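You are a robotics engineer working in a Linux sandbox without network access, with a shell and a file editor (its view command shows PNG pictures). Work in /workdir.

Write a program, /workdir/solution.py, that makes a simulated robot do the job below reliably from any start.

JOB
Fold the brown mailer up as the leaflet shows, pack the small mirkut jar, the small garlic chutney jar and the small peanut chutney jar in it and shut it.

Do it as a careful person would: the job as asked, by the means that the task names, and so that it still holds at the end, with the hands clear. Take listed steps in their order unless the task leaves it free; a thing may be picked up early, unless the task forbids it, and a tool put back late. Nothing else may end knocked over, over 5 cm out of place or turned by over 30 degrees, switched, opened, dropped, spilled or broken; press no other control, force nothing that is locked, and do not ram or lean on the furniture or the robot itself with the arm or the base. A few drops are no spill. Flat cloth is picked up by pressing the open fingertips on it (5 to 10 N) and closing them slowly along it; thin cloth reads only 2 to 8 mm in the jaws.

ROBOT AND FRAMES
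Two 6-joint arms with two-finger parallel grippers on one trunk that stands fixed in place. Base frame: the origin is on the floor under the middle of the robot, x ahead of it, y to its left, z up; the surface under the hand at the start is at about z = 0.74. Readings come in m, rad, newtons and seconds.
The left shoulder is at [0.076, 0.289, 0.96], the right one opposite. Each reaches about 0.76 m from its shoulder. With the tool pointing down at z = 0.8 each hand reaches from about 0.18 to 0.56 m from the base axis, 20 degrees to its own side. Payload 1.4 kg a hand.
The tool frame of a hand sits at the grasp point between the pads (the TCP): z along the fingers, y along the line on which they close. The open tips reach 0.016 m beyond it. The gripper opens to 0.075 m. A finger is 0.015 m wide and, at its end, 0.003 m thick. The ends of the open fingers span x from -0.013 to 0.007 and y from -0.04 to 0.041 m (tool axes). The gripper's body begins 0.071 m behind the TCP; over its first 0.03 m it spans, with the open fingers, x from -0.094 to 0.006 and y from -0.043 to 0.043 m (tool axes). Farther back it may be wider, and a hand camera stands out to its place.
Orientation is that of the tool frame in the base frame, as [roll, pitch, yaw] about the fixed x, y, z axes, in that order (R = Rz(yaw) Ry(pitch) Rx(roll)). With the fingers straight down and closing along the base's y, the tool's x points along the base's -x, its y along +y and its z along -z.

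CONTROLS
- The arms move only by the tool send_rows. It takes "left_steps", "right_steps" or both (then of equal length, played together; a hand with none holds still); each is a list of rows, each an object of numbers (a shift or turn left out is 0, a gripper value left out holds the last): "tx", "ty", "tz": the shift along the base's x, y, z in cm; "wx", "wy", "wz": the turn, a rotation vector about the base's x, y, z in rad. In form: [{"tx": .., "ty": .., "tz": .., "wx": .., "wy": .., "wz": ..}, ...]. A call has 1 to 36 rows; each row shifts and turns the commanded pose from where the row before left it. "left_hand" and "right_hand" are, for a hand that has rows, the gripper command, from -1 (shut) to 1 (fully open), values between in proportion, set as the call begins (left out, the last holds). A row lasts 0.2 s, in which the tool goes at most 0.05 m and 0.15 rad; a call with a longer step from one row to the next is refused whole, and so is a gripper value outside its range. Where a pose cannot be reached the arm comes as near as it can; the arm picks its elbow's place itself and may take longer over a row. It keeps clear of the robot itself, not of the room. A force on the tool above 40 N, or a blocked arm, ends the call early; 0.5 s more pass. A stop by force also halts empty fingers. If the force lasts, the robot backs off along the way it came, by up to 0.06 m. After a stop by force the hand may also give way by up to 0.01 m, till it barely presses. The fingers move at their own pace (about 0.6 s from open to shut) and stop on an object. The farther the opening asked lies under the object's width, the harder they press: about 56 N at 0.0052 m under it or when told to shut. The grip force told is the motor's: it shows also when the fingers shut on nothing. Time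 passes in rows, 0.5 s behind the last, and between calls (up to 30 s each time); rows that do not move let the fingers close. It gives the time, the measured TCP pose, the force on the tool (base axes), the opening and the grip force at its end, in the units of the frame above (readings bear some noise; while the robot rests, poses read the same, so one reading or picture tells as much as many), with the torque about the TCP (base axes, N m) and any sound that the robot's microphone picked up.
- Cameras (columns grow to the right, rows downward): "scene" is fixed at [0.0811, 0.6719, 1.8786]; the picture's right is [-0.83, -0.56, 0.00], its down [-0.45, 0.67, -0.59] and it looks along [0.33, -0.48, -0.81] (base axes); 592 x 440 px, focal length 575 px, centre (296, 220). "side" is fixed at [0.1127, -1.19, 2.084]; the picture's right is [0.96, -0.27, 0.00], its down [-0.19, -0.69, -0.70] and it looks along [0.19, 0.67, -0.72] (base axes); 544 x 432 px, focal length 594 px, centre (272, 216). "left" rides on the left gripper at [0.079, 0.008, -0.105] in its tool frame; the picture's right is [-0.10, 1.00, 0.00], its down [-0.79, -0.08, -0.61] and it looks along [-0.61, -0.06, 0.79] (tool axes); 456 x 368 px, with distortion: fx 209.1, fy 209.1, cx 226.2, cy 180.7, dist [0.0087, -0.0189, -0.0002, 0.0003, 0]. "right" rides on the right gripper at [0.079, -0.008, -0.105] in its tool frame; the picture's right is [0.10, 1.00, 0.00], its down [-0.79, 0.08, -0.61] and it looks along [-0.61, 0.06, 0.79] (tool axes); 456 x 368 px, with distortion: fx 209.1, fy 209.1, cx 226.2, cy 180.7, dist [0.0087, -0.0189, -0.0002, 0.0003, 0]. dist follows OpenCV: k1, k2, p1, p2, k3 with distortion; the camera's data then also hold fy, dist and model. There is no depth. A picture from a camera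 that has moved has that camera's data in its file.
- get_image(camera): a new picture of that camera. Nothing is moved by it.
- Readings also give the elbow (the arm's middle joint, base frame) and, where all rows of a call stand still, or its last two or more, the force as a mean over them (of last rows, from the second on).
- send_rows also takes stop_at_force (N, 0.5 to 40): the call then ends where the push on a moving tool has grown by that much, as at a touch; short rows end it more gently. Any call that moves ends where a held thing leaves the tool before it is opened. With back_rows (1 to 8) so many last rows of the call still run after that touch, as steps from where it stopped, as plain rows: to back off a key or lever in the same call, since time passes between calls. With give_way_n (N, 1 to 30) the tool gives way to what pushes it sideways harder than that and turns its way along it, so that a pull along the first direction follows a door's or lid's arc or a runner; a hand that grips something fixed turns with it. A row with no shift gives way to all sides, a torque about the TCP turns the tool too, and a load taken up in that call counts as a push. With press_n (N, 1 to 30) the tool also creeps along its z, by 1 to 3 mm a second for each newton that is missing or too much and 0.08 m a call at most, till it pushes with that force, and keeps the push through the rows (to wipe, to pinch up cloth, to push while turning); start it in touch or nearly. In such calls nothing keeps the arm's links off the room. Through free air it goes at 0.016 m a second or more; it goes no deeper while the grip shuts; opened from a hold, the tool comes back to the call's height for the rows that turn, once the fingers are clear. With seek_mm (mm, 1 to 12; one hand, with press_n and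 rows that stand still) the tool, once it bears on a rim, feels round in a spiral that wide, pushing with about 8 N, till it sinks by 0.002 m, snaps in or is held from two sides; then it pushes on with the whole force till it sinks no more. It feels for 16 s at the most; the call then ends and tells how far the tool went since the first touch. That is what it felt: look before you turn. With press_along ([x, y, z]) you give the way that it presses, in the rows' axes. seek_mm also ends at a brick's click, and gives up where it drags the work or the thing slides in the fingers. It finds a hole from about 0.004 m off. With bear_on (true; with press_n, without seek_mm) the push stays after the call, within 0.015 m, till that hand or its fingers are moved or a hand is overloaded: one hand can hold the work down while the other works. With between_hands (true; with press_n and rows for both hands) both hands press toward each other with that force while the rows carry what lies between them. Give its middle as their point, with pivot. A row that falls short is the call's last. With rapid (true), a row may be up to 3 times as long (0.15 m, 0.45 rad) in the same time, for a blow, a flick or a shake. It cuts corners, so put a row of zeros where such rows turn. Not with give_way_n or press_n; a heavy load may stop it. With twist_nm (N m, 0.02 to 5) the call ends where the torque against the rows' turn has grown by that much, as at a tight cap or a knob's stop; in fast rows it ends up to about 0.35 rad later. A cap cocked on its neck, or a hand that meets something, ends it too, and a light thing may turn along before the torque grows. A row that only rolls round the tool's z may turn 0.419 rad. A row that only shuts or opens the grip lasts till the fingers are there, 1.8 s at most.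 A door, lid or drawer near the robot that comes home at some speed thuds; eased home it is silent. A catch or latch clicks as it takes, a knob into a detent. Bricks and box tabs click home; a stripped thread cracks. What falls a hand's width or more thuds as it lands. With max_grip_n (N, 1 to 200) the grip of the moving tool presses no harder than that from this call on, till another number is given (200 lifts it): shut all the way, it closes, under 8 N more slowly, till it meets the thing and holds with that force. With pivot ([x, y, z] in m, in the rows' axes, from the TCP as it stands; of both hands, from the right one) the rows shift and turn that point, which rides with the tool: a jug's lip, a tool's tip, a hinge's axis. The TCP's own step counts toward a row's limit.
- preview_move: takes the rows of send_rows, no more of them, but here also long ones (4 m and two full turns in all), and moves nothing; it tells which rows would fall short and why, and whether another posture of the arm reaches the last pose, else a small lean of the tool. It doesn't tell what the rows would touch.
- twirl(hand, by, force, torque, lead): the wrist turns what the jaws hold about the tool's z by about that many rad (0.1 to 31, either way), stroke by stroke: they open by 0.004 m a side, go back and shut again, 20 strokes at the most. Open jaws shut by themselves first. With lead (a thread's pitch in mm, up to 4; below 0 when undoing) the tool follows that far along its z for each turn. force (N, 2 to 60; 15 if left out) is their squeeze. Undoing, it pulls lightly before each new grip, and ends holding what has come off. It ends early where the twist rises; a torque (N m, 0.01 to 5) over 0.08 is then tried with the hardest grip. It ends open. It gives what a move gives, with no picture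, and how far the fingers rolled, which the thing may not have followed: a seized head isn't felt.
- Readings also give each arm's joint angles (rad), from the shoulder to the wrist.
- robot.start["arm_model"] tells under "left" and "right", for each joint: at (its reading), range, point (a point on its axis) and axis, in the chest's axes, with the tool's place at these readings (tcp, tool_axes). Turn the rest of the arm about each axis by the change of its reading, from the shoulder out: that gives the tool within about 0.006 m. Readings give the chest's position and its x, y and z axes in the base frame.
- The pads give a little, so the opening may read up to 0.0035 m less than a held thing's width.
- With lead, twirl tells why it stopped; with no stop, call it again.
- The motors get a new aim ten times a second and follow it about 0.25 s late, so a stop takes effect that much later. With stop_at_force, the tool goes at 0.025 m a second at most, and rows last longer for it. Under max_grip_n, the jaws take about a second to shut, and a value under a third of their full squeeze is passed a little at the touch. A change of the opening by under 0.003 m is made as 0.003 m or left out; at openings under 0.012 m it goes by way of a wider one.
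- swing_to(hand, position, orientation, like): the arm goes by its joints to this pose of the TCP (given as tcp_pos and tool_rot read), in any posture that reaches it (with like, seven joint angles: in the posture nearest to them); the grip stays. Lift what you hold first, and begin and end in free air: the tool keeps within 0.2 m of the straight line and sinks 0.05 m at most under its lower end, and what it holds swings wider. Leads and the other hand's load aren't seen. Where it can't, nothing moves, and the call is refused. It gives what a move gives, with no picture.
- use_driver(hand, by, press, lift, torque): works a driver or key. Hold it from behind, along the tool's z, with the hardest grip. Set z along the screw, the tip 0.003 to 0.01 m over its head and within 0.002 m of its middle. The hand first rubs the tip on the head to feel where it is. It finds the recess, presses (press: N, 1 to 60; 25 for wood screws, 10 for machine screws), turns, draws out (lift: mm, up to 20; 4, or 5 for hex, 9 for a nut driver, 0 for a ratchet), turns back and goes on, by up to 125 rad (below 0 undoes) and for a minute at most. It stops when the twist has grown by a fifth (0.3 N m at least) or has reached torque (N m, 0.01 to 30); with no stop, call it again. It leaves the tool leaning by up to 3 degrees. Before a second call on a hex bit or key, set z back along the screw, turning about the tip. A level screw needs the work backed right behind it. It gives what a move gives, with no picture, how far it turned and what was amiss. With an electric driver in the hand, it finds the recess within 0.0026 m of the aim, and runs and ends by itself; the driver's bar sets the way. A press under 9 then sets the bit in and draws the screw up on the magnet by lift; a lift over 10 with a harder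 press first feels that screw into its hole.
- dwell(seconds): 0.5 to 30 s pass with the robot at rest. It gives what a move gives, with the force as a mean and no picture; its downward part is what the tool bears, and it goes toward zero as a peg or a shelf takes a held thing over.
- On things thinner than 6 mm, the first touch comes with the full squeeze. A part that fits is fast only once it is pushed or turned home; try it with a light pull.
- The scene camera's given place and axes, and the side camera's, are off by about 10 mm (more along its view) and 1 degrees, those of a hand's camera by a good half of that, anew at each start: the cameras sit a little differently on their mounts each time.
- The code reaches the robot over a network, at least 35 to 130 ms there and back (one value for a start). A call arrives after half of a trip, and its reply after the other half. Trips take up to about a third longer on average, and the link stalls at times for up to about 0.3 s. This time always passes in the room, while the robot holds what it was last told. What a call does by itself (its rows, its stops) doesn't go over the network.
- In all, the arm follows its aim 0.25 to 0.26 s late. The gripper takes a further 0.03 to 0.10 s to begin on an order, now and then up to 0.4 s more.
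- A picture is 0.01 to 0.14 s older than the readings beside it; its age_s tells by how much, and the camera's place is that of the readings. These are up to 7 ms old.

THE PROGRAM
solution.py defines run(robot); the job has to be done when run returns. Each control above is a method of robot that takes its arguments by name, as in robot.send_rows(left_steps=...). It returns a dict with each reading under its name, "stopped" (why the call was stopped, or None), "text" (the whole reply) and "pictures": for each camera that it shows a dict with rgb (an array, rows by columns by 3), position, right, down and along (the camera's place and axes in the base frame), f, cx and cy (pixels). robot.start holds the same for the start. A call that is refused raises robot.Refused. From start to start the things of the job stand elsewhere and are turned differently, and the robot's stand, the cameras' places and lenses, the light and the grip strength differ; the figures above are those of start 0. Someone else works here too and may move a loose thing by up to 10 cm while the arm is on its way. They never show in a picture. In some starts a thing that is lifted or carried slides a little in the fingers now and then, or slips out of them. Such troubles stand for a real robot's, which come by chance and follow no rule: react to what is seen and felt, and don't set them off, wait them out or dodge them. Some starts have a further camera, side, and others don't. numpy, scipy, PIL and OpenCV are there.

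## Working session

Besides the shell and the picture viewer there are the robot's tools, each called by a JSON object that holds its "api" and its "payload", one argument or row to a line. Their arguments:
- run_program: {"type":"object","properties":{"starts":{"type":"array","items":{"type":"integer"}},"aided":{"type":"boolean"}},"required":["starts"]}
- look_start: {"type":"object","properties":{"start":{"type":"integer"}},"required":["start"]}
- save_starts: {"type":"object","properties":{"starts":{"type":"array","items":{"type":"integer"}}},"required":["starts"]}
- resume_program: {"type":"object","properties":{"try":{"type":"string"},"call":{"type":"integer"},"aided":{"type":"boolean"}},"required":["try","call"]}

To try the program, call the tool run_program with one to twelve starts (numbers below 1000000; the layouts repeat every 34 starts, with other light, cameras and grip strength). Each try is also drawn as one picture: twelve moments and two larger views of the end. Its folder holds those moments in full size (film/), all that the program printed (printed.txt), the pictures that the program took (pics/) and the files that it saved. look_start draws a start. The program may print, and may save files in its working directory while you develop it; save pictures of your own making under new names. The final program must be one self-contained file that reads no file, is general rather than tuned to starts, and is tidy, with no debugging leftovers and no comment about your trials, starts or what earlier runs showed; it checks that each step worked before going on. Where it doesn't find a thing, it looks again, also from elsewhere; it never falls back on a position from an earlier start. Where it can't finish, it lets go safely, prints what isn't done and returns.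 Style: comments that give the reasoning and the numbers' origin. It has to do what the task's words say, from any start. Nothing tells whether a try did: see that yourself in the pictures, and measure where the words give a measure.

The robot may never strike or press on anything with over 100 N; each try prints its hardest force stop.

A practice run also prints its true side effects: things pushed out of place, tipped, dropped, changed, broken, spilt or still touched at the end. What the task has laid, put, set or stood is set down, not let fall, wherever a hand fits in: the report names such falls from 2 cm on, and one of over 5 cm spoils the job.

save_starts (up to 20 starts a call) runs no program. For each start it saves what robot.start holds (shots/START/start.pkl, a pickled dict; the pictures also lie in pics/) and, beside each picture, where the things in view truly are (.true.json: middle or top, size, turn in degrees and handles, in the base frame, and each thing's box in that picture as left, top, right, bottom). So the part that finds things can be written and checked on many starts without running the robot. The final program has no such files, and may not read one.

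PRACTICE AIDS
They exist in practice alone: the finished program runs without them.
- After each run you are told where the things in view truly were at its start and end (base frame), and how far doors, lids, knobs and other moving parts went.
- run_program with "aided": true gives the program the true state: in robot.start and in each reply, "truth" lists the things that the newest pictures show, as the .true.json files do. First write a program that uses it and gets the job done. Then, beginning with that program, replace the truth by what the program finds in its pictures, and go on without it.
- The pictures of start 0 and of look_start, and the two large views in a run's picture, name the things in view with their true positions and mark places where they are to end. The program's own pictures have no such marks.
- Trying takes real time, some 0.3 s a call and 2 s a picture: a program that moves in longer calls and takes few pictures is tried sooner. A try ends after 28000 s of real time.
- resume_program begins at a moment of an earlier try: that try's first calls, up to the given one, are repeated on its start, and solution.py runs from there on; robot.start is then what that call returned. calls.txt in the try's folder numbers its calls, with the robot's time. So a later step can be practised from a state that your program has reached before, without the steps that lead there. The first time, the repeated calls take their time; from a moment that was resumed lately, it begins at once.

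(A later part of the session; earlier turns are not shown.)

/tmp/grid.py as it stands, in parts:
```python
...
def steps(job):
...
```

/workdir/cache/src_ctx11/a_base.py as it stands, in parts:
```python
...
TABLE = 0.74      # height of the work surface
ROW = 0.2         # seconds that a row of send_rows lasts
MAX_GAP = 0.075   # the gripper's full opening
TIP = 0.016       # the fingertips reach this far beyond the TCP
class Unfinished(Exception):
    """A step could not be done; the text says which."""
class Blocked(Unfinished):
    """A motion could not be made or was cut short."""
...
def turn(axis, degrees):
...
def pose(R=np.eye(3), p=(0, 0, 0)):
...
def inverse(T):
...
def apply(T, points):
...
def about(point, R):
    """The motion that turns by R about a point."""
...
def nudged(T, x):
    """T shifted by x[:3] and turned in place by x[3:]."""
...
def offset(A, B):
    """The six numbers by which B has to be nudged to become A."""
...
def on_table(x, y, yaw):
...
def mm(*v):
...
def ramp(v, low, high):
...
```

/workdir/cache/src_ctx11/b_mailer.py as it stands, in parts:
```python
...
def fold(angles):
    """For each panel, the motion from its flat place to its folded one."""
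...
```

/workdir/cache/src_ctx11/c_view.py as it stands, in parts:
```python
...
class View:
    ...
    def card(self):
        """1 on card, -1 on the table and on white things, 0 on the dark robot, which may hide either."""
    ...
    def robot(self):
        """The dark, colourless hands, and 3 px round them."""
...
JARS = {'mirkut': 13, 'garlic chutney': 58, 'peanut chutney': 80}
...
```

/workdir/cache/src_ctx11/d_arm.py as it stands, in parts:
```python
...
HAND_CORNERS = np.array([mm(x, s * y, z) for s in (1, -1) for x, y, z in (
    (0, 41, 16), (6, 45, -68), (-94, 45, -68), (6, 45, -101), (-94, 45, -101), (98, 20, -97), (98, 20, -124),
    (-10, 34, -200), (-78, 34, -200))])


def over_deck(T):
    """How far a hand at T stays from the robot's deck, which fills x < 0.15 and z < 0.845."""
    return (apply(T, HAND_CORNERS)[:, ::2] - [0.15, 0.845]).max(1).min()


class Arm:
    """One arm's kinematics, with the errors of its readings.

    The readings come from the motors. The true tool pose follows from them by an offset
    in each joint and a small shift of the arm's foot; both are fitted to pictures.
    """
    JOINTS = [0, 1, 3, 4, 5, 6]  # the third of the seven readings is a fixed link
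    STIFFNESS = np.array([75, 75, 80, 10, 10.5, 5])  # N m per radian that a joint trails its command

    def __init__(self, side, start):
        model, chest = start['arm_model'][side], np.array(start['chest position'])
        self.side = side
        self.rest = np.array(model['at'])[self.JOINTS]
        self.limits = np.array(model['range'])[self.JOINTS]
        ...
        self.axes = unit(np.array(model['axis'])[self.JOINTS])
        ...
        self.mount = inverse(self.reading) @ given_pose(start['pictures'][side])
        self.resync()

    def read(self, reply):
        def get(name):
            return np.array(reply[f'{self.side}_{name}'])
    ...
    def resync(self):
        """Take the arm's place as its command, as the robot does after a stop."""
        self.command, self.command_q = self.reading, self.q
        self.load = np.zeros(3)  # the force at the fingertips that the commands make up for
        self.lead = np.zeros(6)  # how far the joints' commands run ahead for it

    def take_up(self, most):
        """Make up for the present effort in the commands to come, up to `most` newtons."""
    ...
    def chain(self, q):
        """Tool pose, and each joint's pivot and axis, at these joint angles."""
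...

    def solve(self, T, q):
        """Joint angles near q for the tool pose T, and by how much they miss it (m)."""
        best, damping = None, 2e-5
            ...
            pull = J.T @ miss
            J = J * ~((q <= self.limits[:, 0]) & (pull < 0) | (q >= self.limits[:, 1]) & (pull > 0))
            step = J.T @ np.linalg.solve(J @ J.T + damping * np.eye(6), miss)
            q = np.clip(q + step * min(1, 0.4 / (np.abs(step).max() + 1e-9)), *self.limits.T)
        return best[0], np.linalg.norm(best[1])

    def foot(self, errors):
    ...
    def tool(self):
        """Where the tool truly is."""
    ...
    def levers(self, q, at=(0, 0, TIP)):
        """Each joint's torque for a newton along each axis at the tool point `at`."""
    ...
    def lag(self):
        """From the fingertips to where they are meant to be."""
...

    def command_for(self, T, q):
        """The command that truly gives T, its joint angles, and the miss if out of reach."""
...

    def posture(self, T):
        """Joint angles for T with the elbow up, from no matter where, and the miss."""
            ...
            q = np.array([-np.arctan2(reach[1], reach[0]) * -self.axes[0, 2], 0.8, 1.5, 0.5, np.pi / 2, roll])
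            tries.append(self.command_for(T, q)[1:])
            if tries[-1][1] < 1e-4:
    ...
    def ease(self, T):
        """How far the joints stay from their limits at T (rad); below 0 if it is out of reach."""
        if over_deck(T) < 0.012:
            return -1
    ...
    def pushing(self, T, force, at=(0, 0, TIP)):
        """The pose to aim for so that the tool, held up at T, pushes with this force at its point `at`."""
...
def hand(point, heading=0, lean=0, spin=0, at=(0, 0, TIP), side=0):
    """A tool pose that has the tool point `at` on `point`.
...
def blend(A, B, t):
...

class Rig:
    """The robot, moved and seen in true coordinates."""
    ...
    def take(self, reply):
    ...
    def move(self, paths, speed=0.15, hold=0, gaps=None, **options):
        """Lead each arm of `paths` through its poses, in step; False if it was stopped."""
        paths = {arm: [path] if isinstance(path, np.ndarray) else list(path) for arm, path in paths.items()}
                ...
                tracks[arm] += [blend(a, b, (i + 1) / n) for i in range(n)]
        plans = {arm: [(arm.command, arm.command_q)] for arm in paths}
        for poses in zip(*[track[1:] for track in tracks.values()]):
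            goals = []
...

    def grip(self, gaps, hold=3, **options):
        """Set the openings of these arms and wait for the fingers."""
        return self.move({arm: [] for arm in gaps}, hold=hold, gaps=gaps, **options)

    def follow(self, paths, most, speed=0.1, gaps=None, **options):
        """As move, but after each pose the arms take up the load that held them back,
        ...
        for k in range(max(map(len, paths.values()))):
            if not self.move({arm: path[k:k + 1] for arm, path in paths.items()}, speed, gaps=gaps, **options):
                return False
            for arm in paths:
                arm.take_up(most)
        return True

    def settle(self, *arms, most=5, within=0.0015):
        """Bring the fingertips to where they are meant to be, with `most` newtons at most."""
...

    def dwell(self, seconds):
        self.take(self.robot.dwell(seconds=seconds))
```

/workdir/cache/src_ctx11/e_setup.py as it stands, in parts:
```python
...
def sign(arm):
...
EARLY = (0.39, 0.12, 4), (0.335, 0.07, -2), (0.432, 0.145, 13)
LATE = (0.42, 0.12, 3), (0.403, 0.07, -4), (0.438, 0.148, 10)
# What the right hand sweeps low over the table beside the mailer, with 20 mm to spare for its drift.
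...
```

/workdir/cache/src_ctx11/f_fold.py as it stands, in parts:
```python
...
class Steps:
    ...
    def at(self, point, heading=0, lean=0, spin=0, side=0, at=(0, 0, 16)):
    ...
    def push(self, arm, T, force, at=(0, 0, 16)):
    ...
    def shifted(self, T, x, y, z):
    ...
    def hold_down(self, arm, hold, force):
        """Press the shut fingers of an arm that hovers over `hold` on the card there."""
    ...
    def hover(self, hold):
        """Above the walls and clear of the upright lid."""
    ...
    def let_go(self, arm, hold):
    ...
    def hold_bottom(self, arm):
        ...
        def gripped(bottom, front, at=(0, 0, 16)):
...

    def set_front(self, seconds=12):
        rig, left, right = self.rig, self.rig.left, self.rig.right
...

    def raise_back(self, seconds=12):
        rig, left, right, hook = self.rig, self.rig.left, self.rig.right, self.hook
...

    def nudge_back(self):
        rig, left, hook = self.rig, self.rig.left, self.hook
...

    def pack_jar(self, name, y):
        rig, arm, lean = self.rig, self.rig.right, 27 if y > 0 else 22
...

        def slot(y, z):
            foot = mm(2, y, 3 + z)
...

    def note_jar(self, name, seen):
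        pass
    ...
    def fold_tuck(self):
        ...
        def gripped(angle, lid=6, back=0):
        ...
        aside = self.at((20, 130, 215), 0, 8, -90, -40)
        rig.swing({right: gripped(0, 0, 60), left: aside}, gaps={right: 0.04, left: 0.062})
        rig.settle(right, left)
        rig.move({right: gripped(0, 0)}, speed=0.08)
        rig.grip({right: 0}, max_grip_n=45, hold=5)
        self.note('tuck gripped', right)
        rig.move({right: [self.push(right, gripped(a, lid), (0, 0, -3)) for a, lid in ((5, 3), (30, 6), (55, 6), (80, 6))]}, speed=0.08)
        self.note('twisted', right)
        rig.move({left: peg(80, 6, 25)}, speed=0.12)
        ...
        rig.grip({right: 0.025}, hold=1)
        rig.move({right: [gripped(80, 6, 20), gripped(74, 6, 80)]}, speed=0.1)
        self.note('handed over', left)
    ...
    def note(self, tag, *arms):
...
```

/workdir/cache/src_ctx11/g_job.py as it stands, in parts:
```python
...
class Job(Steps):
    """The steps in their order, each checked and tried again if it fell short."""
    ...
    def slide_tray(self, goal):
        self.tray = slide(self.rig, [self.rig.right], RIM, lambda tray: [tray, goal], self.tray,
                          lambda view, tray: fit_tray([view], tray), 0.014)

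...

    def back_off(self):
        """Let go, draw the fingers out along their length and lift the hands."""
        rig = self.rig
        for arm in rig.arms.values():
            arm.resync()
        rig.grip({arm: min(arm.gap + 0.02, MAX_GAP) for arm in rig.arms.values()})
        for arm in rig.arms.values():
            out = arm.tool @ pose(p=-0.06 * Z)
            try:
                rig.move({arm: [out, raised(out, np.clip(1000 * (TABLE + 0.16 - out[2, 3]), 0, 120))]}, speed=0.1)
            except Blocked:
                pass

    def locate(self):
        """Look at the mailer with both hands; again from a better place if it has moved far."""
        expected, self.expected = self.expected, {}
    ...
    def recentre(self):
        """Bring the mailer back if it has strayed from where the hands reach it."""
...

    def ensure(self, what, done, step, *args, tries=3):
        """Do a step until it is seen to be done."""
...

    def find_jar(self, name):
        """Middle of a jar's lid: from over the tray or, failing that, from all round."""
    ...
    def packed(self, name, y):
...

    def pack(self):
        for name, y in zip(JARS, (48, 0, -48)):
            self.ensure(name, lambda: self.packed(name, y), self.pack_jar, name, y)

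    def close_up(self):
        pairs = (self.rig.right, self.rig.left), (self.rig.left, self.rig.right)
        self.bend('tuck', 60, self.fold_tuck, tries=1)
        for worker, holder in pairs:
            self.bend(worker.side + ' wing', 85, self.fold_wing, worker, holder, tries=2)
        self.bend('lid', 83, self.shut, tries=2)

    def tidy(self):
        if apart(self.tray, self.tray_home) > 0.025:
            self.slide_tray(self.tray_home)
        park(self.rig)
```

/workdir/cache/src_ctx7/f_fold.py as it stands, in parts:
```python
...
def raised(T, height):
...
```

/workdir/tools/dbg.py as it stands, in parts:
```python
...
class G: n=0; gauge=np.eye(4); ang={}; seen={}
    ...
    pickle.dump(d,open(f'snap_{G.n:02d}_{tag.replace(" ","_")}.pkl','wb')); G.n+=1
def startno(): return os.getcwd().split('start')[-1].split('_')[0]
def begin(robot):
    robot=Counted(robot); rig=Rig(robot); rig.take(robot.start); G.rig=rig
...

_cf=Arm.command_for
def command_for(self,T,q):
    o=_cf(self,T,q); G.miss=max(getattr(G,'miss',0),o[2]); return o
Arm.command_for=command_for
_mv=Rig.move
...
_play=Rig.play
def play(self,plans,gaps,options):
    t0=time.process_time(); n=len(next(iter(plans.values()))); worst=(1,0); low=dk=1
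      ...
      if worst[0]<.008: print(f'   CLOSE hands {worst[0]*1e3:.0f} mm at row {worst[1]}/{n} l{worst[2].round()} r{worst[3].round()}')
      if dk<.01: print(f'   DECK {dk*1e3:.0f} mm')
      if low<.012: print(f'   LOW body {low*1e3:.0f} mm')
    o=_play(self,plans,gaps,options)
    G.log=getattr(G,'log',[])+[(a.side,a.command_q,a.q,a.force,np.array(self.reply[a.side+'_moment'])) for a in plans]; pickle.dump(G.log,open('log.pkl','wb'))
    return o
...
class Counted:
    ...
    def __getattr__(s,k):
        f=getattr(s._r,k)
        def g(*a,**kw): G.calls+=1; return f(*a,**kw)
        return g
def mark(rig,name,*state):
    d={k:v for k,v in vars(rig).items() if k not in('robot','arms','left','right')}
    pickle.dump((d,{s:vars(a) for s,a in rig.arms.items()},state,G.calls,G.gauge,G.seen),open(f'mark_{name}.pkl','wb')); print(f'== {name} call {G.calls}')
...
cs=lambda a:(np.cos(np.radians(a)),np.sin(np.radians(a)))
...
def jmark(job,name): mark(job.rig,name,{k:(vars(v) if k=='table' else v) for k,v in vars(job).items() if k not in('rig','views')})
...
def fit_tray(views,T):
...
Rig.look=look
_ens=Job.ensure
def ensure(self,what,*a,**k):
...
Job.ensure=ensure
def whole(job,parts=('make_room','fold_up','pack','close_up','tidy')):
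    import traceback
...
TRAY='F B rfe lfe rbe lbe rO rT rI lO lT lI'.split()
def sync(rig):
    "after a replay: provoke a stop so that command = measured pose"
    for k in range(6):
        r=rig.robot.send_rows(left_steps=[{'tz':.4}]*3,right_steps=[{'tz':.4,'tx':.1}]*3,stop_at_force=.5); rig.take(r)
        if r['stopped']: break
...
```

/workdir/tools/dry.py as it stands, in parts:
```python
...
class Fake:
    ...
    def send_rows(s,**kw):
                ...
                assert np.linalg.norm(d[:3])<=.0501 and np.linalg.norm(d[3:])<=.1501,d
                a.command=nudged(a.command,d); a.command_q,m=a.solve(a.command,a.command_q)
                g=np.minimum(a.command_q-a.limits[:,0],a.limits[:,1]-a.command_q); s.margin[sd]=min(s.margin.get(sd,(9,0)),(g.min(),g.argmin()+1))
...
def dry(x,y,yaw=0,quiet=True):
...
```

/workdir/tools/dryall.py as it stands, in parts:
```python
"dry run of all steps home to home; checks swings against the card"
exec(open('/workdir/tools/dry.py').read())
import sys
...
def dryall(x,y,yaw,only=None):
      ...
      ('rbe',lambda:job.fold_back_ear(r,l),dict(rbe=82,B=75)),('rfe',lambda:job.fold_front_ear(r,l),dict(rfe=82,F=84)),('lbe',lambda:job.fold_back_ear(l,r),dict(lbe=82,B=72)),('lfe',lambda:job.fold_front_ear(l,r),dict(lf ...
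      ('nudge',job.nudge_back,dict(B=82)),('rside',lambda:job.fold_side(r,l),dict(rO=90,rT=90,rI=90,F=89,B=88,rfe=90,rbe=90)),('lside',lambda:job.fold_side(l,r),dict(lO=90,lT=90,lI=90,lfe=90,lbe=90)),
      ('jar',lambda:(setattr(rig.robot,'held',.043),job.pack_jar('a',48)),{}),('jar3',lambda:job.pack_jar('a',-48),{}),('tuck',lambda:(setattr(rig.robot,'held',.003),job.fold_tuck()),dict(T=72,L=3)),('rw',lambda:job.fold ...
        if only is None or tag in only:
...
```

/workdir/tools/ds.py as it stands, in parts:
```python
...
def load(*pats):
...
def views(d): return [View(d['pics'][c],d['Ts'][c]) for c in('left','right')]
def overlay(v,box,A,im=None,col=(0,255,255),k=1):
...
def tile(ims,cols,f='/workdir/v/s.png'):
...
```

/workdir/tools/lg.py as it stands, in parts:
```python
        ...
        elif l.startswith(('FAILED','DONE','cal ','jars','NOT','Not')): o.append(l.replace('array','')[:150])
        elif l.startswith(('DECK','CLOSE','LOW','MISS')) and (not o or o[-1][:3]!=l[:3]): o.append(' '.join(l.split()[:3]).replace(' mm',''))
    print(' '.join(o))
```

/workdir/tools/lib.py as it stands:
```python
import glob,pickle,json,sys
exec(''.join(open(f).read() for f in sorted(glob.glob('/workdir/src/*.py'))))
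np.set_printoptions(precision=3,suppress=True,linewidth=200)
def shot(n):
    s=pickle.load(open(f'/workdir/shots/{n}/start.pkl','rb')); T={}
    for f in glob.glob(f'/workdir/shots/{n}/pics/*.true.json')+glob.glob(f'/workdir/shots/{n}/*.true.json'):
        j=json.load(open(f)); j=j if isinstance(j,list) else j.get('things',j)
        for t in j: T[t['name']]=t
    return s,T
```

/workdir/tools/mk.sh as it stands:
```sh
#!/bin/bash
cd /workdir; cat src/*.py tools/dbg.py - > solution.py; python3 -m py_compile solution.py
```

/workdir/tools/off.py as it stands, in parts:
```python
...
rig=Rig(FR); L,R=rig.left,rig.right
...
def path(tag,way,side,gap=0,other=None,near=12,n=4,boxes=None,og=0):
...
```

```bash
cd /workdir && python3 - <<'E'
import re
p='src/d_arm.py'; s=open(p).read()
def rep(a,b,cnt=1):
    global s
    assert s.count(a)>=1,a
    s=s.replace(a,b) if cnt==0 else s.replace(a,b,cnt)
rep('''    (0, 41, 16), (6, 45, -68), (-94, 45, -68), (6, 45, -101), (-94, 45, -101), (98, 20, -97), (98, 20, -124),
    (-10, 34, -200), (-78, 34, -200))])
''','''    (0, 41, 16), (6, 62, -64), (-94, 62, -64), (6, 45, -101), (-94, 45, -101), (98, 20, -97), (98, 20, -124),
    (-10, 34, -255), (-78, 34, -255))])
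''')
rep('''.max(1).min()

''','''.max(1).min()


def off_deck(T, margin):
    """T, tipped forward about its fingertips until it keeps `margin` from the deck; by 20 degrees at most."""
    for degrees in range(21):
        tipped = about(apply(T, TIP * Z), turn(Y, degrees)) @ T
        if over_deck(tipped) >= margin:
            break
    return tipped

''')
rep('''        self.resync()

    def read(''','''        self.resync()
        self.lost = False

    def read(''')
rep('''        self.command, self.command_q = self.reading, self.q
''','''        self.command, self.command_q = self.reading, self.q
        self.lost = True  # the robot's own command may be a centimetre from this
''')
rep('''    def solve(self, T, q):
        """Joint angles near q for the tool pose T, and by how much they miss it (m)."""''','''    def solve(self, T, q, limits):
        """Joint angles near q for the tool pose T, and by how much they miss it (m)."""''')
rep('''((q <= self.limits[:, 0]) & (pull < 0) | (q >= self.limits[:, 1]) & (pull > 0))''','''((q <= limits[:, 0]) & (pull < 0) | (q >= limits[:, 1]) & (pull > 0))''')
rep('''(np.abs(step).max() + 1e-9)), *self.limits.T)''','''(np.abs(step).max() + 1e-9)), *limits.T)''')
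i=s.index('    def command_for'); j=s.index('    def posture')
s=s[:i]+'''    def joints_for(self, T, q):
        """The joints' command near q that truly gives T, and the miss if T is out of reach."""
        offsets = self.errors[:6]
        q, miss = self.solve(inverse(self.foot(self.errors)) @ T, q + offsets, self.limits + offsets[:, None] + [0.02, -0.02])
        return q - offsets, miss

    def spared(self, q, care):
        """The command q, with more room to the joints' limits and the deck the greater the care (0 to 2)."""
        limits = self.limits + (0.01 + 0.04 * care) * np.array([1, -1])
        q = np.clip(q, *limits.T)
        return self.solve(off_deck(self.chain(q)[0], 0.008 + 0.011 * care), q, limits)[0] if care else q

'''+s[j:]
rep('self.command_for(T, q)[1:]','self.joints_for(T, q)')
rep('over_deck(T) < 0.012','over_deck(T) < 0.015')
i=s.index('        plans = {arm: [(arm.command, arm.command_q)] for arm in paths}\n        for poses'); j=s.index('    def grip(')
s=s[:i]+'''        joints, leads = {}, {}
        for arm, track in tracks.items():
            q, joints[arm] = arm.command_q - arm.lead, []
            for T in track[1:]:
                q, miss = arm.joints_for(T, q)
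                if miss > 0.02:
                    raise Blocked('a place is out of reach')
                leads[arm] = arm.levers(q) @ arm.load / arm.STIFFNESS
                joints[arm].append(q + leads[arm])
        plans = self.plan(joints, 0.049)
        if plans is None:
            raise Blocked('an arm would meet the robot')
        for arm in paths:
            arm.lead = leads[arm]
        return self.play(plans, hold, gaps or {}, options)

    def swing(self, goals, speed=0.25, hold=0, gaps=None):
        """Take each arm to its pose by turning its joints evenly; for free air only."""
        joints = {}
        for arm, T in goals.items():
            q, miss = arm.posture(T)
            if miss > 0.02:
                raise Blocked('a place is out of reach')
            joints[arm] = [q]
        plans = self.plan(joints, min(0.049, speed * ROW))
        for arm in goals:
            arm.load, arm.lead = np.zeros(3), np.zeros(6)
        if plans is None:  # leave the way to the robot
            for arm in goals:
                self.anchor(arm, arm.spared(joints[arm][0], 2))
            plans = {arm: [(arm.command, arm.command_q)] * 2 for arm in goals}
        self.play(plans, hold, gaps or {}, {})
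        for arm in goals:
            if arm.lost:
                self.anchor(arm, arm.command_q)

    def anchor(self, arm, q):
        """Rows are relative, so an error in the command would stay for good. swing_to sets it outright."""
        T = arm.chain(q)[0]
        try:
            self.take(self.robot.swing_to(hand=arm.side, position=T[:3, 3].tolist(), like=np.insert(q, 2, 0).tolist(),
                                          orientation=Rotation.from_matrix(T[:3, :3]).as_euler('xyz').tolist()))
        except self.robot.Refused as reason:
            raise Blocked(str(reason))
        arm.command, arm.command_q, arm.lost = T, q, False
        self.halted()

    def plan(self, joints, longest):
        """For each arm, its command row by row through these joint angles; None if the robot can't follow."""
        for care in range(3):
            plans = {arm: [(arm.command, arm.command_q)] for arm in joints}
            for goals in zip(*joints.values()):
                legs = {arm: (plans[arm][-1], arm.spared(q, care)) for arm, q in zip(joints, goals)}
                n, excess = 0, 2
                while excess > 1:  # as many rows as it takes to keep each within the limits of a row
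                    n = max(n + 1, int(n * excess) - 1)
                    parts = {arm: [first] + [(arm.chain(q)[0], q) for q in np.linspace(first[1], last, n + 1)[1:]]
                             for arm, (first, last) in legs.items()}
                    for part in parts.values():  # after a stop, pose and joints differ by the model's error
                        slip = offset(part[0][0], next(arm for arm in parts if parts[arm] is part).chain(part[0][1])[0])
                        part[1:] = [(nudged(T, slip * (1 - (k + 1) / n)), q) for k, (T, q) in enumerate(part[1:])]
                    spans = np.array([offset(b[0], a[0]) for part in parts.values() for a, b in zip(part, part[1:])])
                    excess = max(np.linalg.norm(spans[:, :3], axis=1).max() / longest,
                                 np.linalg.norm(spans[:, 3:], axis=1).max() / 0.148)
                for arm, part in parts.items():
                    plans[arm] += part[1:]
            # A row that falls short leaves the command where only the robot knows it, so ask first.
            picks = np.unique(np.linspace(0, len(plans[arm]) - 1, 37).round().astype(int))
            preview = self.robot.preview_move(**rows({arm: [plan[k] for k in picks] for arm, plan in plans.items()}))
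            if 'fall short' not in preview['text']:
                return plans
        return None

    def halted(self):
        """Follow the robot in resetting the commands if the last call was cut short; says why it was."""
        reason = self.reply['stopped'] or ''
        short = [arm for arm in self.arms.values() if any(key.startswith(arm.side + ' hand out of') for key in self.reply)]
        for arm in self.arms.values() if reason else short:
            arm.resync()
        return reason or ('out of reach' if short else '')

    def play(self, plans, hold, gaps, options):
        """Send the planned rows and `hold` rows of rest, 36 a call."""
        plans = {arm: plan + plan[-1:] * hold for arm, plan in plans.items()}
        while (length := len(next(iter(plans.values())))) > 1:
            hands = {arm.side + '_hand': float(np.clip(2 * gaps[arm] / MAX_GAP - 1, -1, 1)) for arm in plans if arm in gaps}
            self.take(self.robot.send_rows(**rows({arm: plan[:37] for arm, plan in plans.items()}), **hands, **options))
            idle = {arm: [(arm.command, arm.command_q)] * length for arm in self.arms.values()}
            reason, done = self.halted(), min(36, length - 1)
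            if not reason:
                plans = {arm: plan[done:] for arm, plan in plans.items()}
                for arm, plan in plans.items():
                    arm.command, arm.command_q = plan[0]
            elif 'left the tool' in reason and not self.carrying:
                # Card that turns between the fingers counts as lost, which also takes the push off
                # the other hand. Lead both back to the plan.
                done = min(done, int(re.search(r'row (\\d+)', reason).group(1)))
                plans = {arm: [(blend(arm.command, plan[done][0], t), plan[done][1]) for t in np.arange(5) / 5] + plan[done:]
                         for arm, plan in (idle | plans).items()}
            else:
                raise Blocked('a hand was stopped: ' + reason)

'''+s[j:]
rep('''        return self.move({arm: [] for arm in gaps}''','''        self.move({arm: [] for arm in gaps}''')
rep('''            if not self.move({arm: path[k:k + 1] for arm, path in paths.items()}, speed, gaps=gaps, **options):
                return False
''','''            self.move({arm: path[k:k + 1] for arm, path in paths.items()}, speed, gaps=gaps, **options)
''')
rep('''                arm.take_up(most)
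        return True
''','''                arm.take_up(most)
''')
rep('''        return self.play(plans, hold, gaps or {}, options)''','''        self.play(plans, hold, gaps or {}, options)''')
rep('''through its poses, in step; False if it was stopped."""''','''through its poses, in step."""''')
rep('''class Rig:''','''def rows(plans):
    """The rows of send_rows that lead from each planned command to the next."""
    def row(a, b):
        step = offset(b[0], a[0]) * [100, 100, 100, 1, 1, 1]
        return dict(zip(('tx', 'ty', 'tz', 'wx', 'wy', 'wz'), np.round(step, 6).tolist()))
    return {arm.side + '_steps': list(map(row, plan, plan[1:])) for arm, plan in plans.items()}


class Rig:''')
# simpler slip handling: spread it where the part is built
i=s.index('                    parts = {arm: [first]'); j=s.index('                    spans = np.array([offset(b[0], a[0]) for part')
s=s[:i]+'''                    parts = {arm: arm.sweep(*first, last, n) for arm, (first, last) in legs.items()}
'''+s[j:]
rep('''    def posture(self, T):''','''    def sweep(self, T, first, last, n):
        """Commands (pose and joint angles) that lead from T and `first` to `last` in n even steps."""
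        slip = offset(T, self.chain(first)[0])  # after a stop, the two differ by the model's error
        return [(nudged(self.chain(q)[0], slip * (1 - k / n)), q) for k, q in enumerate(np.linspace(first, last, n + 1))]

    def posture(self, T):''')
open(p,'w').write(s)

p='tools/dbg.py'; s=open(p).read()
rep('''_cf=Arm.command_for
def command_for(self,T,q):
    o=_cf(self,T,q); G.miss=max(getattr(G,'miss',0),o[2]); return o
Arm.command_for=command_for''','''_cf=Arm.joints_for
def joints_for(self,T,q):
    o=_cf(self,T,q); G.miss=max(getattr(G,'miss',0),o[1]); return o
Arm.joints_for=joints_for''')
rep('def play(self,plans,gaps,options):','def play(self,plans,hold,gaps,options):'); rep('o=_play(self,plans,gaps,options)','o=_play(self,plans,hold,gaps,options)')
rep("if dk<.01: print(f'   DECK {dk*1e3:.0f} mm')","if dk<.02 and getattr(G,'dry',0): print(f'   DECK {dk*1e3:.0f} mm')")
i=s.index("    G.log=getattr"); j=s.index("    return o\nRig.play"); s=s[:i]+s[j:]
rep('''        def g(*a,**kw): G.calls+=1; return f(*a,**kw)''','''        def g(*a,**kw):
            G.calls+=1; o=f(*a,**kw)
            if k=='preview_move' and 'fall short' in o['text']: print('   SHORT',[(n[:5],v[v.index('('):][:90]) for n,v in o.items() if 'fall short' in n])
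            return o''')
rep('''def sync(rig):''','''def sync(rig):
    for a in rig.arms.values(): a.resync()
    for a in rig.arms.values(): rig.anchor(a,a.q)
def sync0(rig):''')
open(p,'w').write(s)
p='tools/dry.py'; s=open(p).read()
rep("a.solve(a.command,a.command_q)","a.solve(a.command,a.command_q,a.limits)")
rep("    def dwell(","""    def preview_move(s,**kw):
        for sd,a in s.k.arms.items():
            T=a.command
            for st in kw.get(sd+'_steps',[]):
                T=nudged(T,np.array([st[k] for k in('tx','ty','tz','wx','wy','wz')])/[100,100,100,1,1,1])
                if over_deck(T)<.012: print('   SHORT',sd,round(over_deck(T)*1e3)); return {'text':'would fall short'}
        return {'text':''}
    def swing_to(s,hand,position,orientation,like):
        a=s.k.arms[hand]; a.command=pose(Rotation.from_euler('xyz',orientation).as_matrix(),position); a.command_q=np.delete(like,2); print('   swing_to'); return s.send_rows(**{hand+'_steps':[dict.fromkeys(('tx','ty','tz','wx','wy','wz'),0)]})
    def dwell(""")
open(p,'w').write(s)
p='tools/lg.py'; s=open(p).read()
rep("        elif l.startswith(('DECK'","        elif l.startswith('SHORT'): o.append('SHORT'+l[9]+('b' if 'body' in l else 'j' if 'joint' in l else '?'))\n        elif l.startswith('BLOCKED'): o.append(l[:45])\n        elif l.startswith(('DECK'")
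open(p,'w').write(s)
E
grep -n 'preview' runs/074*/calls.txt | head -2; head -c 600 runs/074*/printed.txt; grep -n "rig.move(.*) *and\|held = \|if not rig.move\|stop_at_force" src/*.py
```

```text
3:3 5.5 s preview_move
4:4 5.6 s preview_move
left hand would fall short: row 21, 22, 23, 24, 25, 26, 27, 28, 29, 30, 31 (row 21: the arm would meet the robot's body; short by 0.004 m and 0.0 rad; no clear posture reaches the last pose from here)
[-80.7   0.1  -0.6  -0.2  -0.3  -0.3] None {'left hand out of reach, approached as far as the arm can': "row 9 (row 9: the arm would meet the robot's body; short by 0.007 m and 0.0 rad)"}
[16.5  0.1 -1.3 -0.1 -0.2  0.2] None {}
[16.6  0.6 -1.7 -0.1 -0.2  0.2] None {}
[17.   0.4 -1.2 -0.1 -0.3  0.3] None {}



























































































src/f_fold.py:324:        held = rig.follow({arm: [raised(grasp, 12), raised(grasp, 85)]}, 4) and arm.gap > 0.035
src/f_fold.py:326:        held = held and rig.move({arm: [outside, slot(y - 6, 95)]}) and rig.move({arm: slot(y - 6, 75)}, speed=0.06, hold=1)
```

```bash
cd /workdir && cat > tools/ed.py <<'E'
class Ed:
    def __init__(s,p): s.p='/workdir/'+p; s.s=open(s.p).read()
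    def rep(s,a,b):
        assert s.s.count(a)==1,(s.s.count(a),a); s.s=s.s.replace(a,b); return s
    def cut(s,a,b,new):
        "replace from a up to (not including) b"
        assert s.s.count(a)>=1,a
        i=s.s.index(a); j=s.s.index(b,i+1) if b else len(s.s); s.s=s.s[:i]+new+s.s[j:]; return s
    def save(s): open(s.p,'w').write(s.s)
E
python3 - <<'E'
exec(open('/workdir/tools/ed.py').read())
f=Ed('src/f_fold.py')
f.rep('def set_front(self, seconds=12):','def set_front(self, seconds=20):').rep('def raise_back(self, seconds=12):','def raise_back(self, seconds=20):')
f.cut('    def nudge_back(self):','    def pack_jar','''    def square_up(self):
        rig, left, right, hook = self.rig, self.rig.left, self.rig.right, self.hook
        self.expected = {'back': 87}
        aside, hold = self.at((-10, 190, 200), -50, 50, 50), self.at((-56.5, -35, 44), 0, 0, 90, 18)
        rig.swing({right: raised(hold, 75), left: aside}, gaps={right: 0.04, left: 0})
        rig.settle(right)
        rig.move({right: hold, left: hook(60, -72, 80, 170)}, speed=0.1)
        rig.grip({right: 0}, max_grip_n=35, hold=4)
        rig.move({right: self.push(right, hold, (0, 0, -6))}, speed=0.08)
        rig.move({left: [hook(60, -72, 80), hook(85, -76, 80), hook(102, -80, 80)]}, hold=3)
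        self.note('nudged', left, right)
        rig.move({left: [hook(80, -75, 80), hook(80, -75, 80, 170), aside]})
        rig.move({right: right.tool}, speed=0.08)
        rig.grip({right: 0.03})
        rig.move({right: raised(hold, 75)})

    def lift_side(self, worker, holder):
        rig, s, hold = self.rig, sign(worker), self.hold_bottom(holder)
        self.expected = {worker.side + ' outer': 48, worker.side + ' rim': 8, worker.side + ' inner': 10}
        pad = (0, s * 26, 16)

        def outer(y, z, side, lean):
            return self.at((0, s * y, z), 0, lean, 0, -s * side, pad)

        def arc(angle, along, across, side=10, lean=3, radius=139):
            c, sine = cs(angle)
            return self.push(worker, outer(98.2 + radius * c, radius * sine + 2, side, lean),
                             (0, -s * (along * c + across * sine), across * c - along * sine), pad)
        rig.swing({holder: self.hover(hold), worker: outer(247, 85, 10, 3)}, gaps={holder: 0, worker: 0.052})
        self.hold_down(holder, hold, (0, s * 5, -23))
        rig.move({worker: outer(247, 14, 10, 3)}, speed=0.12)
        rig.move({worker: [outer(246, 2, 10, 3), arc(0, 0, -4)]}, speed=0.04)
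        rig.move({worker: [arc(0, 10, -5), arc(0, 10, -1), arc(5, 10, 1), arc(14, 10, 1.5, 14)]}, speed=0.06)
        self.note('a14', worker)
        rig.move({worker: [arc(*a) for a in ((25, 8, 1.5, 20, 6), (37, 5, 1.5, 25, 10, 136), (50, 2, 1.5, 30, 15, 128),
                                             (70, 0, 1.5, 28, 22, 122), (90, 0, 2, 25, 24, 120))] + [outer(76, 114, 28, 24)]},
                 speed=0.1, hold=3)
        self.note('swept', worker)
        rig.move({worker: [outer(110, 125, 25, 24), outer(150, 160, 15, 24)]})
        self.let_go(holder, hold)

    def fold_side(self, worker, holder):
        rig, s, hold = self.rig, sign(worker), self.hold_bottom(holder)
        self.expected = {f'{worker.side} {part}': 50 for part in ('outer', 'rim', 'inner')}  # if it springs back
        rig.swing({holder: self.hover(hold), worker: self.at((0, s * 225, 160), 0, 25, 0, -s * 10)}, gaps={holder: 0, worker: 0.062})
        self.hold_down(holder, hold, (0, s * 3, -21))
        self.roll_side(worker)
        if worker.lag[2] > -0.03 and self.lock_side(worker, holder, hold):
            self.expected = dict.fromkeys(self.expected, 90)
        rig.grip({worker: 0.03}, hold=1)
        rig.move({worker: [self.at((5, s * 95, 75), 0, 40), self.at((-50, s * 125, 130), 0, 25)]})
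        self.let_go(holder, hold)

    def roll_side(self, worker):
        rig, s, name = self.rig, sign(worker), worker.side + ' '
        begin, curl = self.angles[name + 'outer'], self.angles[name + 'rim'] + self.angles[name + 'inner']

        def inner(y, z, inward=0, down=0, side=0, lean=42, x=30, gap=62):
            pad = (0, -s * gap / 2, 16)
            return self.push(worker, self.at((x, s * y, z), 0, lean, 0, -s * side, pad), (0, -s * inward, -down), pad)

        def outer(angle, inward, side, clear=1.5):
            pad, (c, sine) = (0, s * 31, 16), cs(angle)
            T = self.at((20, s * (98.2 + 54 * c + clear * sine), 1.5 + 54 * sine - clear * c), 0, 36, 0, -s * side, pad)
            return self.push(worker, T, (0, -s * inward, 0), pad)
        if curl < 35:
            path = [inner(*step) for step in ((225, 150, 0, 0, 5, 24, 0), (225, 92, 0, 0, 5, 24, 0), (190, 92, 0, 0, 0, 30, 5),
                                              (120, 108, 1, 0, 8, 36, 20), (75, 108, 3, 1, 8), (54, 90, 3, 3, 5), (52, 72, 2, 4))]
        elif curl < 88:  # it has sprung back half rolled: push on the inner wall wherever that is
            spots = [apply(fold(self.angles | {name + 'outer': angle})[name + 'inner'], mm(0, s * 212, -clear))
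                     for angle, clear in ((begin, 25), (begin, 0), ((begin + 90) / 2, 0), (90, 0))]
            path = [inner(1000 * s * y, 1000 * z, force, force, 8, 36, 20) for (_, y, z), force in zip(spots, (0, 1, 2, 3))]
            path.append(inner(52, 70, 2, 4))
        else:  # the inner wall would curl up outside the ears: the outer finger raises the wall first
            path = [raised(outer(begin, 0, 42, 22), 40), outer(begin, 0, 42, 22), outer(begin + 15, 2, 42), outer(90, 4, 40), outer(90, 4, 15)]
        rig.move({worker: path + [inner(50, 58, 2, 3)]}, speed=0.1)
        self.note('astride', worker)
        rig.move({worker: [inner(53, 50, 1, 3, gap=50), inner(55, 38, 1, 2, gap=50)]}, speed=0.05, gaps={worker: 0.05}, max_grip_n=50, hold=1)
        self.note('down', worker)
        rig.move({worker: [inner(67, 34, 1, 1, gap=34), inner(71, 26, 0, 1, gap=34)]}, speed=0.05, gaps={worker: 0.034})
        self.note('34', worker)

    def lock_side(self, worker, holder, hold):
        rig, s, clicks = self.rig, sign(worker), self.rig.clicks

        def astride(z, up=0, y=95):
            return self.push(worker, self.at((32, s * y, z), 0, 44), (0, 0, up))

        def palm(force):
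            return self.push(worker, self.at((32, s * 95, 19), 0, 44), (0, 0, -force), (0, 0, -64))
        for force in (20, 22, 24, 24):
            if rig.clicks >= clicks + 2:
                break
            try:
                if not worker.gap < 0.0145:
                    rig.move({worker: astride(22, y=89)}, speed=0.06, gaps={worker: 0.024})
                    rig.settle(worker, most=4, within=0.003)
                    self.note('low', worker)
                    worker.load = np.zeros(3)
                    rig.move({worker: [astride(24, 1, 93), astride(32, 5)]}, speed=0.03, gaps={worker: 0}, max_grip_n=10, hold=2)
                    self.note('drawn', worker)
                rig.grip({worker: 0}, max_grip_n=55, hold=5)
                self.note('squeezed', worker)
                if worker.gap < 0.0065:  # three layers of card read 8 to 9 mm
                    break
                if worker.gap > 0.011:
                    rig.grip({worker: 0.024})
                    continue
                rig.grip({worker: 0}, max_grip_n=16, hold=3)
                rig.move({worker: [palm(8), palm(force)]}, speed=0.07, hold=1)
                self.note(f'press {force}', worker)
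                if rig.clicks < clicks + 2:
                    rig.grip({worker: 0}, max_grip_n=45, hold=4)
                    self.note('squeezed', worker)
                rig.grip({worker: 0.014}, hold=4)
                self.note('loose', worker)
            except Blocked:  # a stop on force has taken the push off both hands
                rig.move({holder: self.push(holder, hold, (0, s * 3, -17))}, speed=0.08)
            rig.move({worker: palm(0)}, speed=0.1)
        return rig.clicks > clicks

''')
f.cut('        def slot(y, z):','    def note_jar','''        def slot(y, z, tilt=6):
            foot = mm(2, y, 3 + z)
            return self.box @ about(foot, turn(Y, -tilt)) @ hand(foot + mm(0, 0, 18), 90, lean)
        rig.move({arm: [raised(grasp, 40), grasp]}, speed=0.08, hold=1)
        self.note('at jar', arm)
        rig.grip({arm: 0}, max_grip_n=35, hold=6)
        outside = self.shifted(slot(-50, 95), -15, -110, 0)
        rig.carrying = True
        try:
            rig.follow({arm: [raised(grasp, 12), raised(grasp, 85)]}, 4)
            self.note('lifted', arm)
            if arm.gap < 0.035:
                raise Blocked('the jar has slipped')
            # Tilted to the front, the wrist passes the edge of the tuck flap.
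            rig.move({arm: [outside, slot(y - 6, 95, 13)]})
            rig.move({arm: slot(y - 6, 75, 13)}, speed=0.06, hold=1)
            rig.settle(arm)
            rig.move({arm: [slot(y - 6, 25, 13), slot(y - 6, 6), slot(y, 5), slot(y, -1)]}, speed=0.06, hold=2)
            self.note('down', arm)
        finally:
            rig.carrying, arm.load = False, np.zeros(3)
        rig.grip({arm: 0.056}, hold=3)
        rig.move({arm: [slot(y, 35), slot(y - 10, 90), outside]}, speed=0.1)

''')
f.rep('''        rig.swing({right: gripped(0, 0, 60), left: aside}, gaps={right: 0.04, left: 0.062})
        rig.settle(right, left)
        rig.move({right: gripped(0, 0)}, speed=0.08)''','''        begin = np.clip(self.angles['tuck'], 0, 60), self.angles['lid']
        rig.swing({right: gripped(*begin, 60), left: aside}, gaps={right: 0.045, left: 0.062})
        rig.settle(right, left)
        rig.move({right: gripped(*begin)}, speed=0.08)''')
f.rep('''for a, lid in ((5, 3), (30, 6), (55, 6), (80, 6))]}, speed=0.08)''','''
                          for a, lid in ((5, 3), (30, 6), (55, 6), (80, 6)) if a > begin[0]]}, speed=0.08)''')
f.s=f.s.replace('(0, 0, -3)) \n','(0, 0, -3))\n')
f.save()
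g=Ed('src/g_job.py')
g.cut('    def back_off','    def locate','''    def back_off(self):
        """Take the push off the hands, let go and lift them."""
        rig = self.rig
        for arm in rig.arms.values():
            arm.load = np.zeros(3)
            # Fingers that have come in from the side go out that way, and so does the hand under a flap.
            out = arm.tool @ pose(p=-0.07 * ramp(arm.tool[2, 2], -0.62, -0.45) * Z)
            for path, gap in (([arm.tool], arm.gap), ([], arm.gap + 0.02),
                              ([out, raised(out, np.clip(1000 * (TABLE + 0.17 - out[2, 3]), 0, 150))], arm.gap + 0.02)):
                try:
                    rig.move({arm: path}, speed=0.1, hold=1, gaps={arm: gap})
                except Blocked:
                    pass

''')
g.cut('    def ensure','    def find_jar','''    def attempt(self, step, *args):
        """Do a step and look at what has come of it."""
        try:
            self.recentre()
            G.tag = step.__name__
            step(*args)
        except Blocked as reason:
            print('BLOCKED', reason)
            self.back_off()
        self.locate()

    def bend(self, panel, wanted, least, step, *args):
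        """Do a step until a crease stays at the wanted angle; after two goes the least one will do."""
        for angle in (wanted, wanted, least, least):
            if self.angles[panel] < angle:
                self.attempt(step, *args)
        if self.angles[panel] < least:
            raise Unfinished(f'the {panel} does not stay folded')

    def fold_ears(self, worker, holder):
        self.bend(worker.side + ' back ear', 72, 65, self.fold_back_ear, worker, holder)
        self.bend(worker.side + ' front ear', 72, 65, self.fold_front_ear, worker, holder)

    def fold_up(self):
        pairs = (self.rig.right, self.rig.left), (self.rig.left, self.rig.right)
        self.locate()
        self.bend('front', 35, 35, self.raise_front)
        self.bend('front', 84, 78, self.set_front)
        self.bend('back', 85, 79, self.raise_back)
        for pair in pairs:
            self.fold_ears(*pair)
        self.window = LATE
        for worker, holder in pairs:
            wall = worker.side + ' outer'
            for _ in range(5):
                self.bend(wall, 32, 32, self.lift_side, worker, holder)
                if worker is self.rig.right:  # the first side wall has to pass over ears that lean
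                    self.attempt(self.square_up)
                self.attempt(self.fold_side, worker, holder)
                if self.angles[wall] == 90:
                    break
            else:
                raise Unfinished(f'the {worker.side} side wall does not lock')

''')
g.cut('    def pack(self)','    def tidy','''    def pack(self):
        for name, y in zip(JARS, (48, 0, -48)):
            for _ in range(4):
                self.attempt(self.pack_jar, name, y)
                if self.packed(name, y):
                    break
            else:
                raise Unfinished(f'the {name} jar is not in the mailer')

    def close_up(self):
        pairs = (self.rig.right, self.rig.left), (self.rig.left, self.rig.right)
        self.bend('tuck', 62, 55, self.fold_tuck)
        for worker, holder in pairs:
            self.bend(worker.side + ' wing', 88, 84, self.fold_wing, worker, holder)
        self.bend('lid', 83, 83, self.shut)

''')
g.rep('lambda view, tray: fit_tray([view], tray), 0.014)','lambda view, tray: fit_tray([view], tray), 0.02)')
g.save()
d=Ed('tools/dbg.py')
d.cut('_ens=Job.ensure','def whole','''_att=Job.attempt
def attempt(self,step,*a):
    n=step.__name__+''.join('_'+getattr(x,'side',x)[0] for x in a[:1]); G.cnt=getattr(G,'cnt',{}); G.cnt[n]=G.cnt.get(n,0)+1
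    jmark(self,n+(str(G.cnt[n]) if G.cnt[n]>1 else '')); return _att(self,step,*a)
Job.attempt=attempt
''').save()
t=Ed('tools/dryall.py')
t.rep("('nudge',job.nudge_back,dict(B=82)),('rside',","('rlift',lambda:job.lift_side(r,l),dict(rO=48,rT=8,rI=10)),('nudge',job.square_up,dict(B=87)),('rside',")
t.rep("('lside',","('llift',lambda:job.lift_side(l,r),dict(lO=48,lT=8,lI=10)),('lside',")
t.rep("('jar',","('x',lambda:0,dict(rO=52,rT=36,rI=72)),('rretry',lambda:job.fold_side(r,l),dict(rT=50,rI=10)),('rretry2',lambda:job.fold_side(r,l),dict(rO=90,rT=90,rI=90,lO=52,lT=36,lI=72)),('lretry',lambda:job.fold_side(l,r),dict(lO=90,lT=90,lI=90)),('jar',")
t.rep("dict(T=72,L=3)),","dict(T=45,L=3)),('tuck2',job.fold_tuck,dict(T=72)),")
t.save()
E
python3 tools/dryall.py .42 .12 3 rlift,nudge,rside,llift,lside,rretry,rretry2,lretry,jar,jar3,tuck,tuck2,rw,lw,shut 2>&1 | cut -c1-150
```

```text
rlift
nudge
rside
llift
lside
rretry
rretry2
lretry
jar
jar3
tuck
   SWING tuck {'r-T': (19, 0.8)}
  [249] handed over r:j4=4
tuck2
   SWING tuck2 {'r-T': (19, 0.8)}
  [275] handed over r:j4=4
rw
   SWING rw {'l-T': (17, 0.8), 'r-rW': (14, 0.5)}
   SHORT left 8
lw
   SWING lw {'r-T': (18, 1.0), 'l-lW': (19, 0.5)}
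shut
time 373.5999999999997
```

```bash
cd /workdir && cat > /tmp/j.py <<'E'
import sys,itertools; sys.argv=['x']
exec(open('/workdir/tools/dryall.py').read())
G.job=None; job=dry(.427,.132,0); r=job.rig.right
def gripped(box,angle, lid=6, back=0,tw=35):
    R = turn(Z, tw) @ np.column_stack([-X, Z, Y])
    panel = box @ fold({'back': 90, 'lid': lid, 'tuck': angle})['tuck']
    return panel @ pose(R, mm(265, -50, 1.5) - R @ mm(0, 0, 16 + back))
for tag,f in (('80',lambda b:gripped(b,80)),('80 push',lambda b:r.pushing(gripped(b,80),(0,0,-3))),('80,20',lambda b:gripped(b,80,6,20)),('74,80',lambda b:gripped(b,74,6,80)),
   ('y-45',lambda b:pose(p=b[:3,:3]@mm(0,-45,0))@gripped(b,78)),('y-80',lambda b:pose(p=b[:3,:3]@mm(0,-80,10))@gripped(b,65)),('y-45 tw20',lambda b:pose(p=b[:3,:3]@mm(0,-45,0))@gripped(b,78,tw=20)),('y-80 tw20',lambda b:pose(p=b[:3,:3]@mm(0,-80,10))@gripped(b,65,tw=20))):
    o=''
    for b in ((.42,.12,3),(.403,.07,-4),(.403,.07,10),(.403,.148,10),(.438,.07,10),(.438,.148,-4),(.41,.12,7)):
        q,m=r.posture(f(on_table(*b))); g=np.minimum(q-r.limits[:,0],r.limits[:,1]-q); o+=f' M{m*1e3:.0f}' if m>.001 else f' j{g.argmin()+1}={np.degrees(g.min()):.0f}'
    print(tag,o)
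E
python3 /tmp/j.py
```

```text
80  j4=7 M4 j4=1 j4=9 j4=6 j4=12 j4=6
80 push  j4=11 j4=3 j4=6 j4=14 j4=11 j4=16 j4=11
80,20  j4=4 M8 M3 j4=7 j4=4 j4=9 j4=4
74,80  j4=7 M2 j4=6 j4=10 j4=11 j4=11 j4=8
y-45  j4=5 M6 j4=2 j4=9 j4=8 j4=9 j4=6
y-80  j4=29 j3=16 j3=27 j4=32 j6=32 j4=28 j4=30
y-45 tw20  j4=6 M7 j4=6 j4=10 j4=11 j4=7 j4=7
y-80 tw20  j4=24 j4=17 j5=21 j4=29 j5=20 j4=22 j4=27
```

```bash
cd /workdir && python3 - <<'E'
exec(open('/workdir/tools/ed.py').read())
Ed('src/f_fold.py').rep("[gripped(80, 6, 20), gripped(74, 6, 80)]","[self.shifted(gripped(73), 0, -45, 0), self.shifted(gripped(62), 0, -80, 10)]").save()
Ed('src/e_setup.py').rep("(0.403, 0.07, -4)","(0.403, 0.085, -4)").save()
E
cat tools/ds.py; cat tools/evalfit.py; ls runs/073_start44/snap* runs/073_start35/snap* | tail -30 | xargs -n1 basename | tr '\n' ' '
```

```text
"dataset of home views: load(pattern) -> list of dicts with views, box, ang"
exec(open('/workdir/tools/lib.py').read())
def load(*pats):
    out=[]
    for pat in pats:
        for f in sorted(glob.glob(f'/workdir/runs/{pat}')):
            d=pickle.load(open(f,'rb'))
            if 'left' not in d['pics'] or 'ang' not in d: continue
            m=[t for t in d['last'].get('truth',[]) if t['name']=='brown mailer']
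            tilt=d.get('tilt',m[0]['tilt'] if m else 0)
            if tilt<2: tilt=0
            A=dict.fromkeys(PANELS,0)|d['ang']; A['bottom']=tilt
            box=d['box']@pose(p=mm(-56.5*(1-cs(tilt)[0]),0,0))
            out.append(dict(name=f.split('/')[-2].replace('_start','/')+' '+f.split('snap_')[1][:-4],pics=d['pics'],Ts=d['Ts'],box=box,ang=A))
    return out
def views(d): return [View(d['pics'][c],d['Ts'][c]) for c in('left','right')]
def overlay(v,box,A,im=None,col=(0,255,255),k=1):
    if im is None: im=np.ascontiguousarray(cv2.resize(np.clip(v.rgb*1.3,0,255).astype('u1')[:,:,::-1],None,fx=k,fy=k,interpolation=cv2.INTER_CUBIC))
    for P in faces(box,A): cv2.polylines(im,[((v.project(P)+.5)*k*16-8).astype('i')],True,col,1,cv2.LINE_AA,4)
    return im
def tile(ims,cols,f='/workdir/v/s.png'):
    while len(ims)%cols: ims.append(np.zeros_like(ims[0]))
    cv2.imwrite(f,np.vstack([np.hstack(ims[i:i+cols]) for i in range(0,len(ims),cols)]))
exec(open('/workdir/tools/ds.py').read())
import time
from multiprocessing import Pool
AB={'bottom':'t','front':'F','back':'B','lid':'L','tuck':'T'}
for s_ in('left','right'):
    for k,v in(('front ear','fe'),('back ear','be'),('outer','O'),('rim','T'),('inner','I'),('wing','W')): AB[f'{s_} {k}']=s_[0]+v
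def guesses(tag):
    tag=tag.replace('_',' '); sd=tag.split()[0]
    if tag=='raise front': return {'bottom':15,'back':20,'front':47}
    if tag=='set front': return {'front':86,'bottom':15,'back':20,'left front ear':-11,'right front ear':-11}
    if tag=='raise back': return {'back':87,'bottom':0,'left back ear':-11,'right back ear':-11}
    if tag=='nudge back': return {'back':87}
    if tag.endswith('back ear'): return {tag:82,'back':78}
    if tag.endswith('ear'): return {tag:82}
    if tag.endswith('side'): return {sd+' '+k:50 for k in('outer','rim','inner')}
    if tag=='tuck': return {'tuck':75,'lid':2}
    if tag.endswith('wing'): return {tag:96}
    if tag=='shut': return {'lid':90,'tuck':88}
    return {}
def one(S):
    o=[]; box,A=S[0]['box'],dict.fromkeys(PANELS,0)
    for d in S:
        t=time.process_time(); tag=d['name'].split()[1][3:]; ex=guesses(tag); sd=tag.split('_')[0]
        if tag.endswith('side') and d['ang'][sd+' rim']>80: ex={}; A|={f'{sd} {k}':90 for k in('outer','rim','inner','front ear','back ear')}
        box,A=fit_folds(views(d),d['box']@pose(turn(Z,1),mm(4,3,0)) if tag=='recentre' else box,A,ex); e=offset(box,d['box'])
        o.append(f"{d['name']:28s} {time.process_time()-t:4.1f}s e({e[0]*1e3:4.1f},{e[1]*1e3:4.1f},{np.degrees(e[5]):4.1f}) "+' '.join(f"{AB[k]}{d['ang'][k]:.0f}>{A[k]:.0f}" for k in PANELS if abs(A[k]-d['ang'][k])>3.5))
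    return '\n'.join(l for l in o if not QUIET or '>' in l or max(map(abs,eval(l[l.index('e(')+1:l.index(')')+1])))>2.5)
QUIET=True
if __name__=='__main__':
    cv2.setNumThreads(1); R=[load(r+'*/snap*') for r in sys.argv[1:] or ['071_start15','071_start32']]
    with Pool(2) as P: print('\n'.join(P.map(one,R,1)))
snap_13_fold_side_right_outer.pkl snap_14_fold_side_left_outer.pkl snap_15_mirkut.pkl snap_16_garlic_chutney.pkl snap_17_peanut_chutney.pkl snap_18_fold_tuck_tuck.pkl snap_19_recentre.pkl snap_20_fold_wing_right_wing.pkl snap_21_fold_wing_right_wing.pkl snap_22_recentre.pkl snap_23_fold_wing_right_wing.pkl snap_00_loc.pkl snap_01_raise_front_front.pkl snap_02_set_front_front.pkl snap_03_raise_back_back.pkl snap_04_fold_back_ear_right_back_ear.pkl snap_05_fold_front_ear_right_front_ear.pkl snap_06_fold_back_ear_left_back_ear.pkl snap_07_fold_front_ear_left_front_ear.pkl snap_08_nudge_back_back.pkl snap_09_fold_side_right_outer.pkl snap_10_fold_side_right_outer.pkl snap_11_recentre.pkl snap_12_fold_side_right_outer.pkl snap_13_fold_side_right_outer.pkl snap_14_fold_side_left_outer.pkl snap_15_mirkut.pkl snap_16_garlic_chutney.pkl snap_17_peanut_chutney.pkl snap_18_fold_tuck_tuck.pkl 
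```

```bash
cd /workdir && python3 - <<'E'
exec(open('/workdir/tools/ds.py').read())
ims=[]
for d in load('073_start44/snap_18*','073_start35/snap_20*'):
    for v in views(d):
        im=overlay(v,d['box'],d['ang']); m=v.card(); raw=np.clip(v.rgb*1.3,0,255).astype('u1')[:,:,::-1]
        ims+=[im[:260],np.dstack([((m+1)*127).astype('u1')]*3)[:260]]
tile(ims,4)
E
```

```text
(no output)
```

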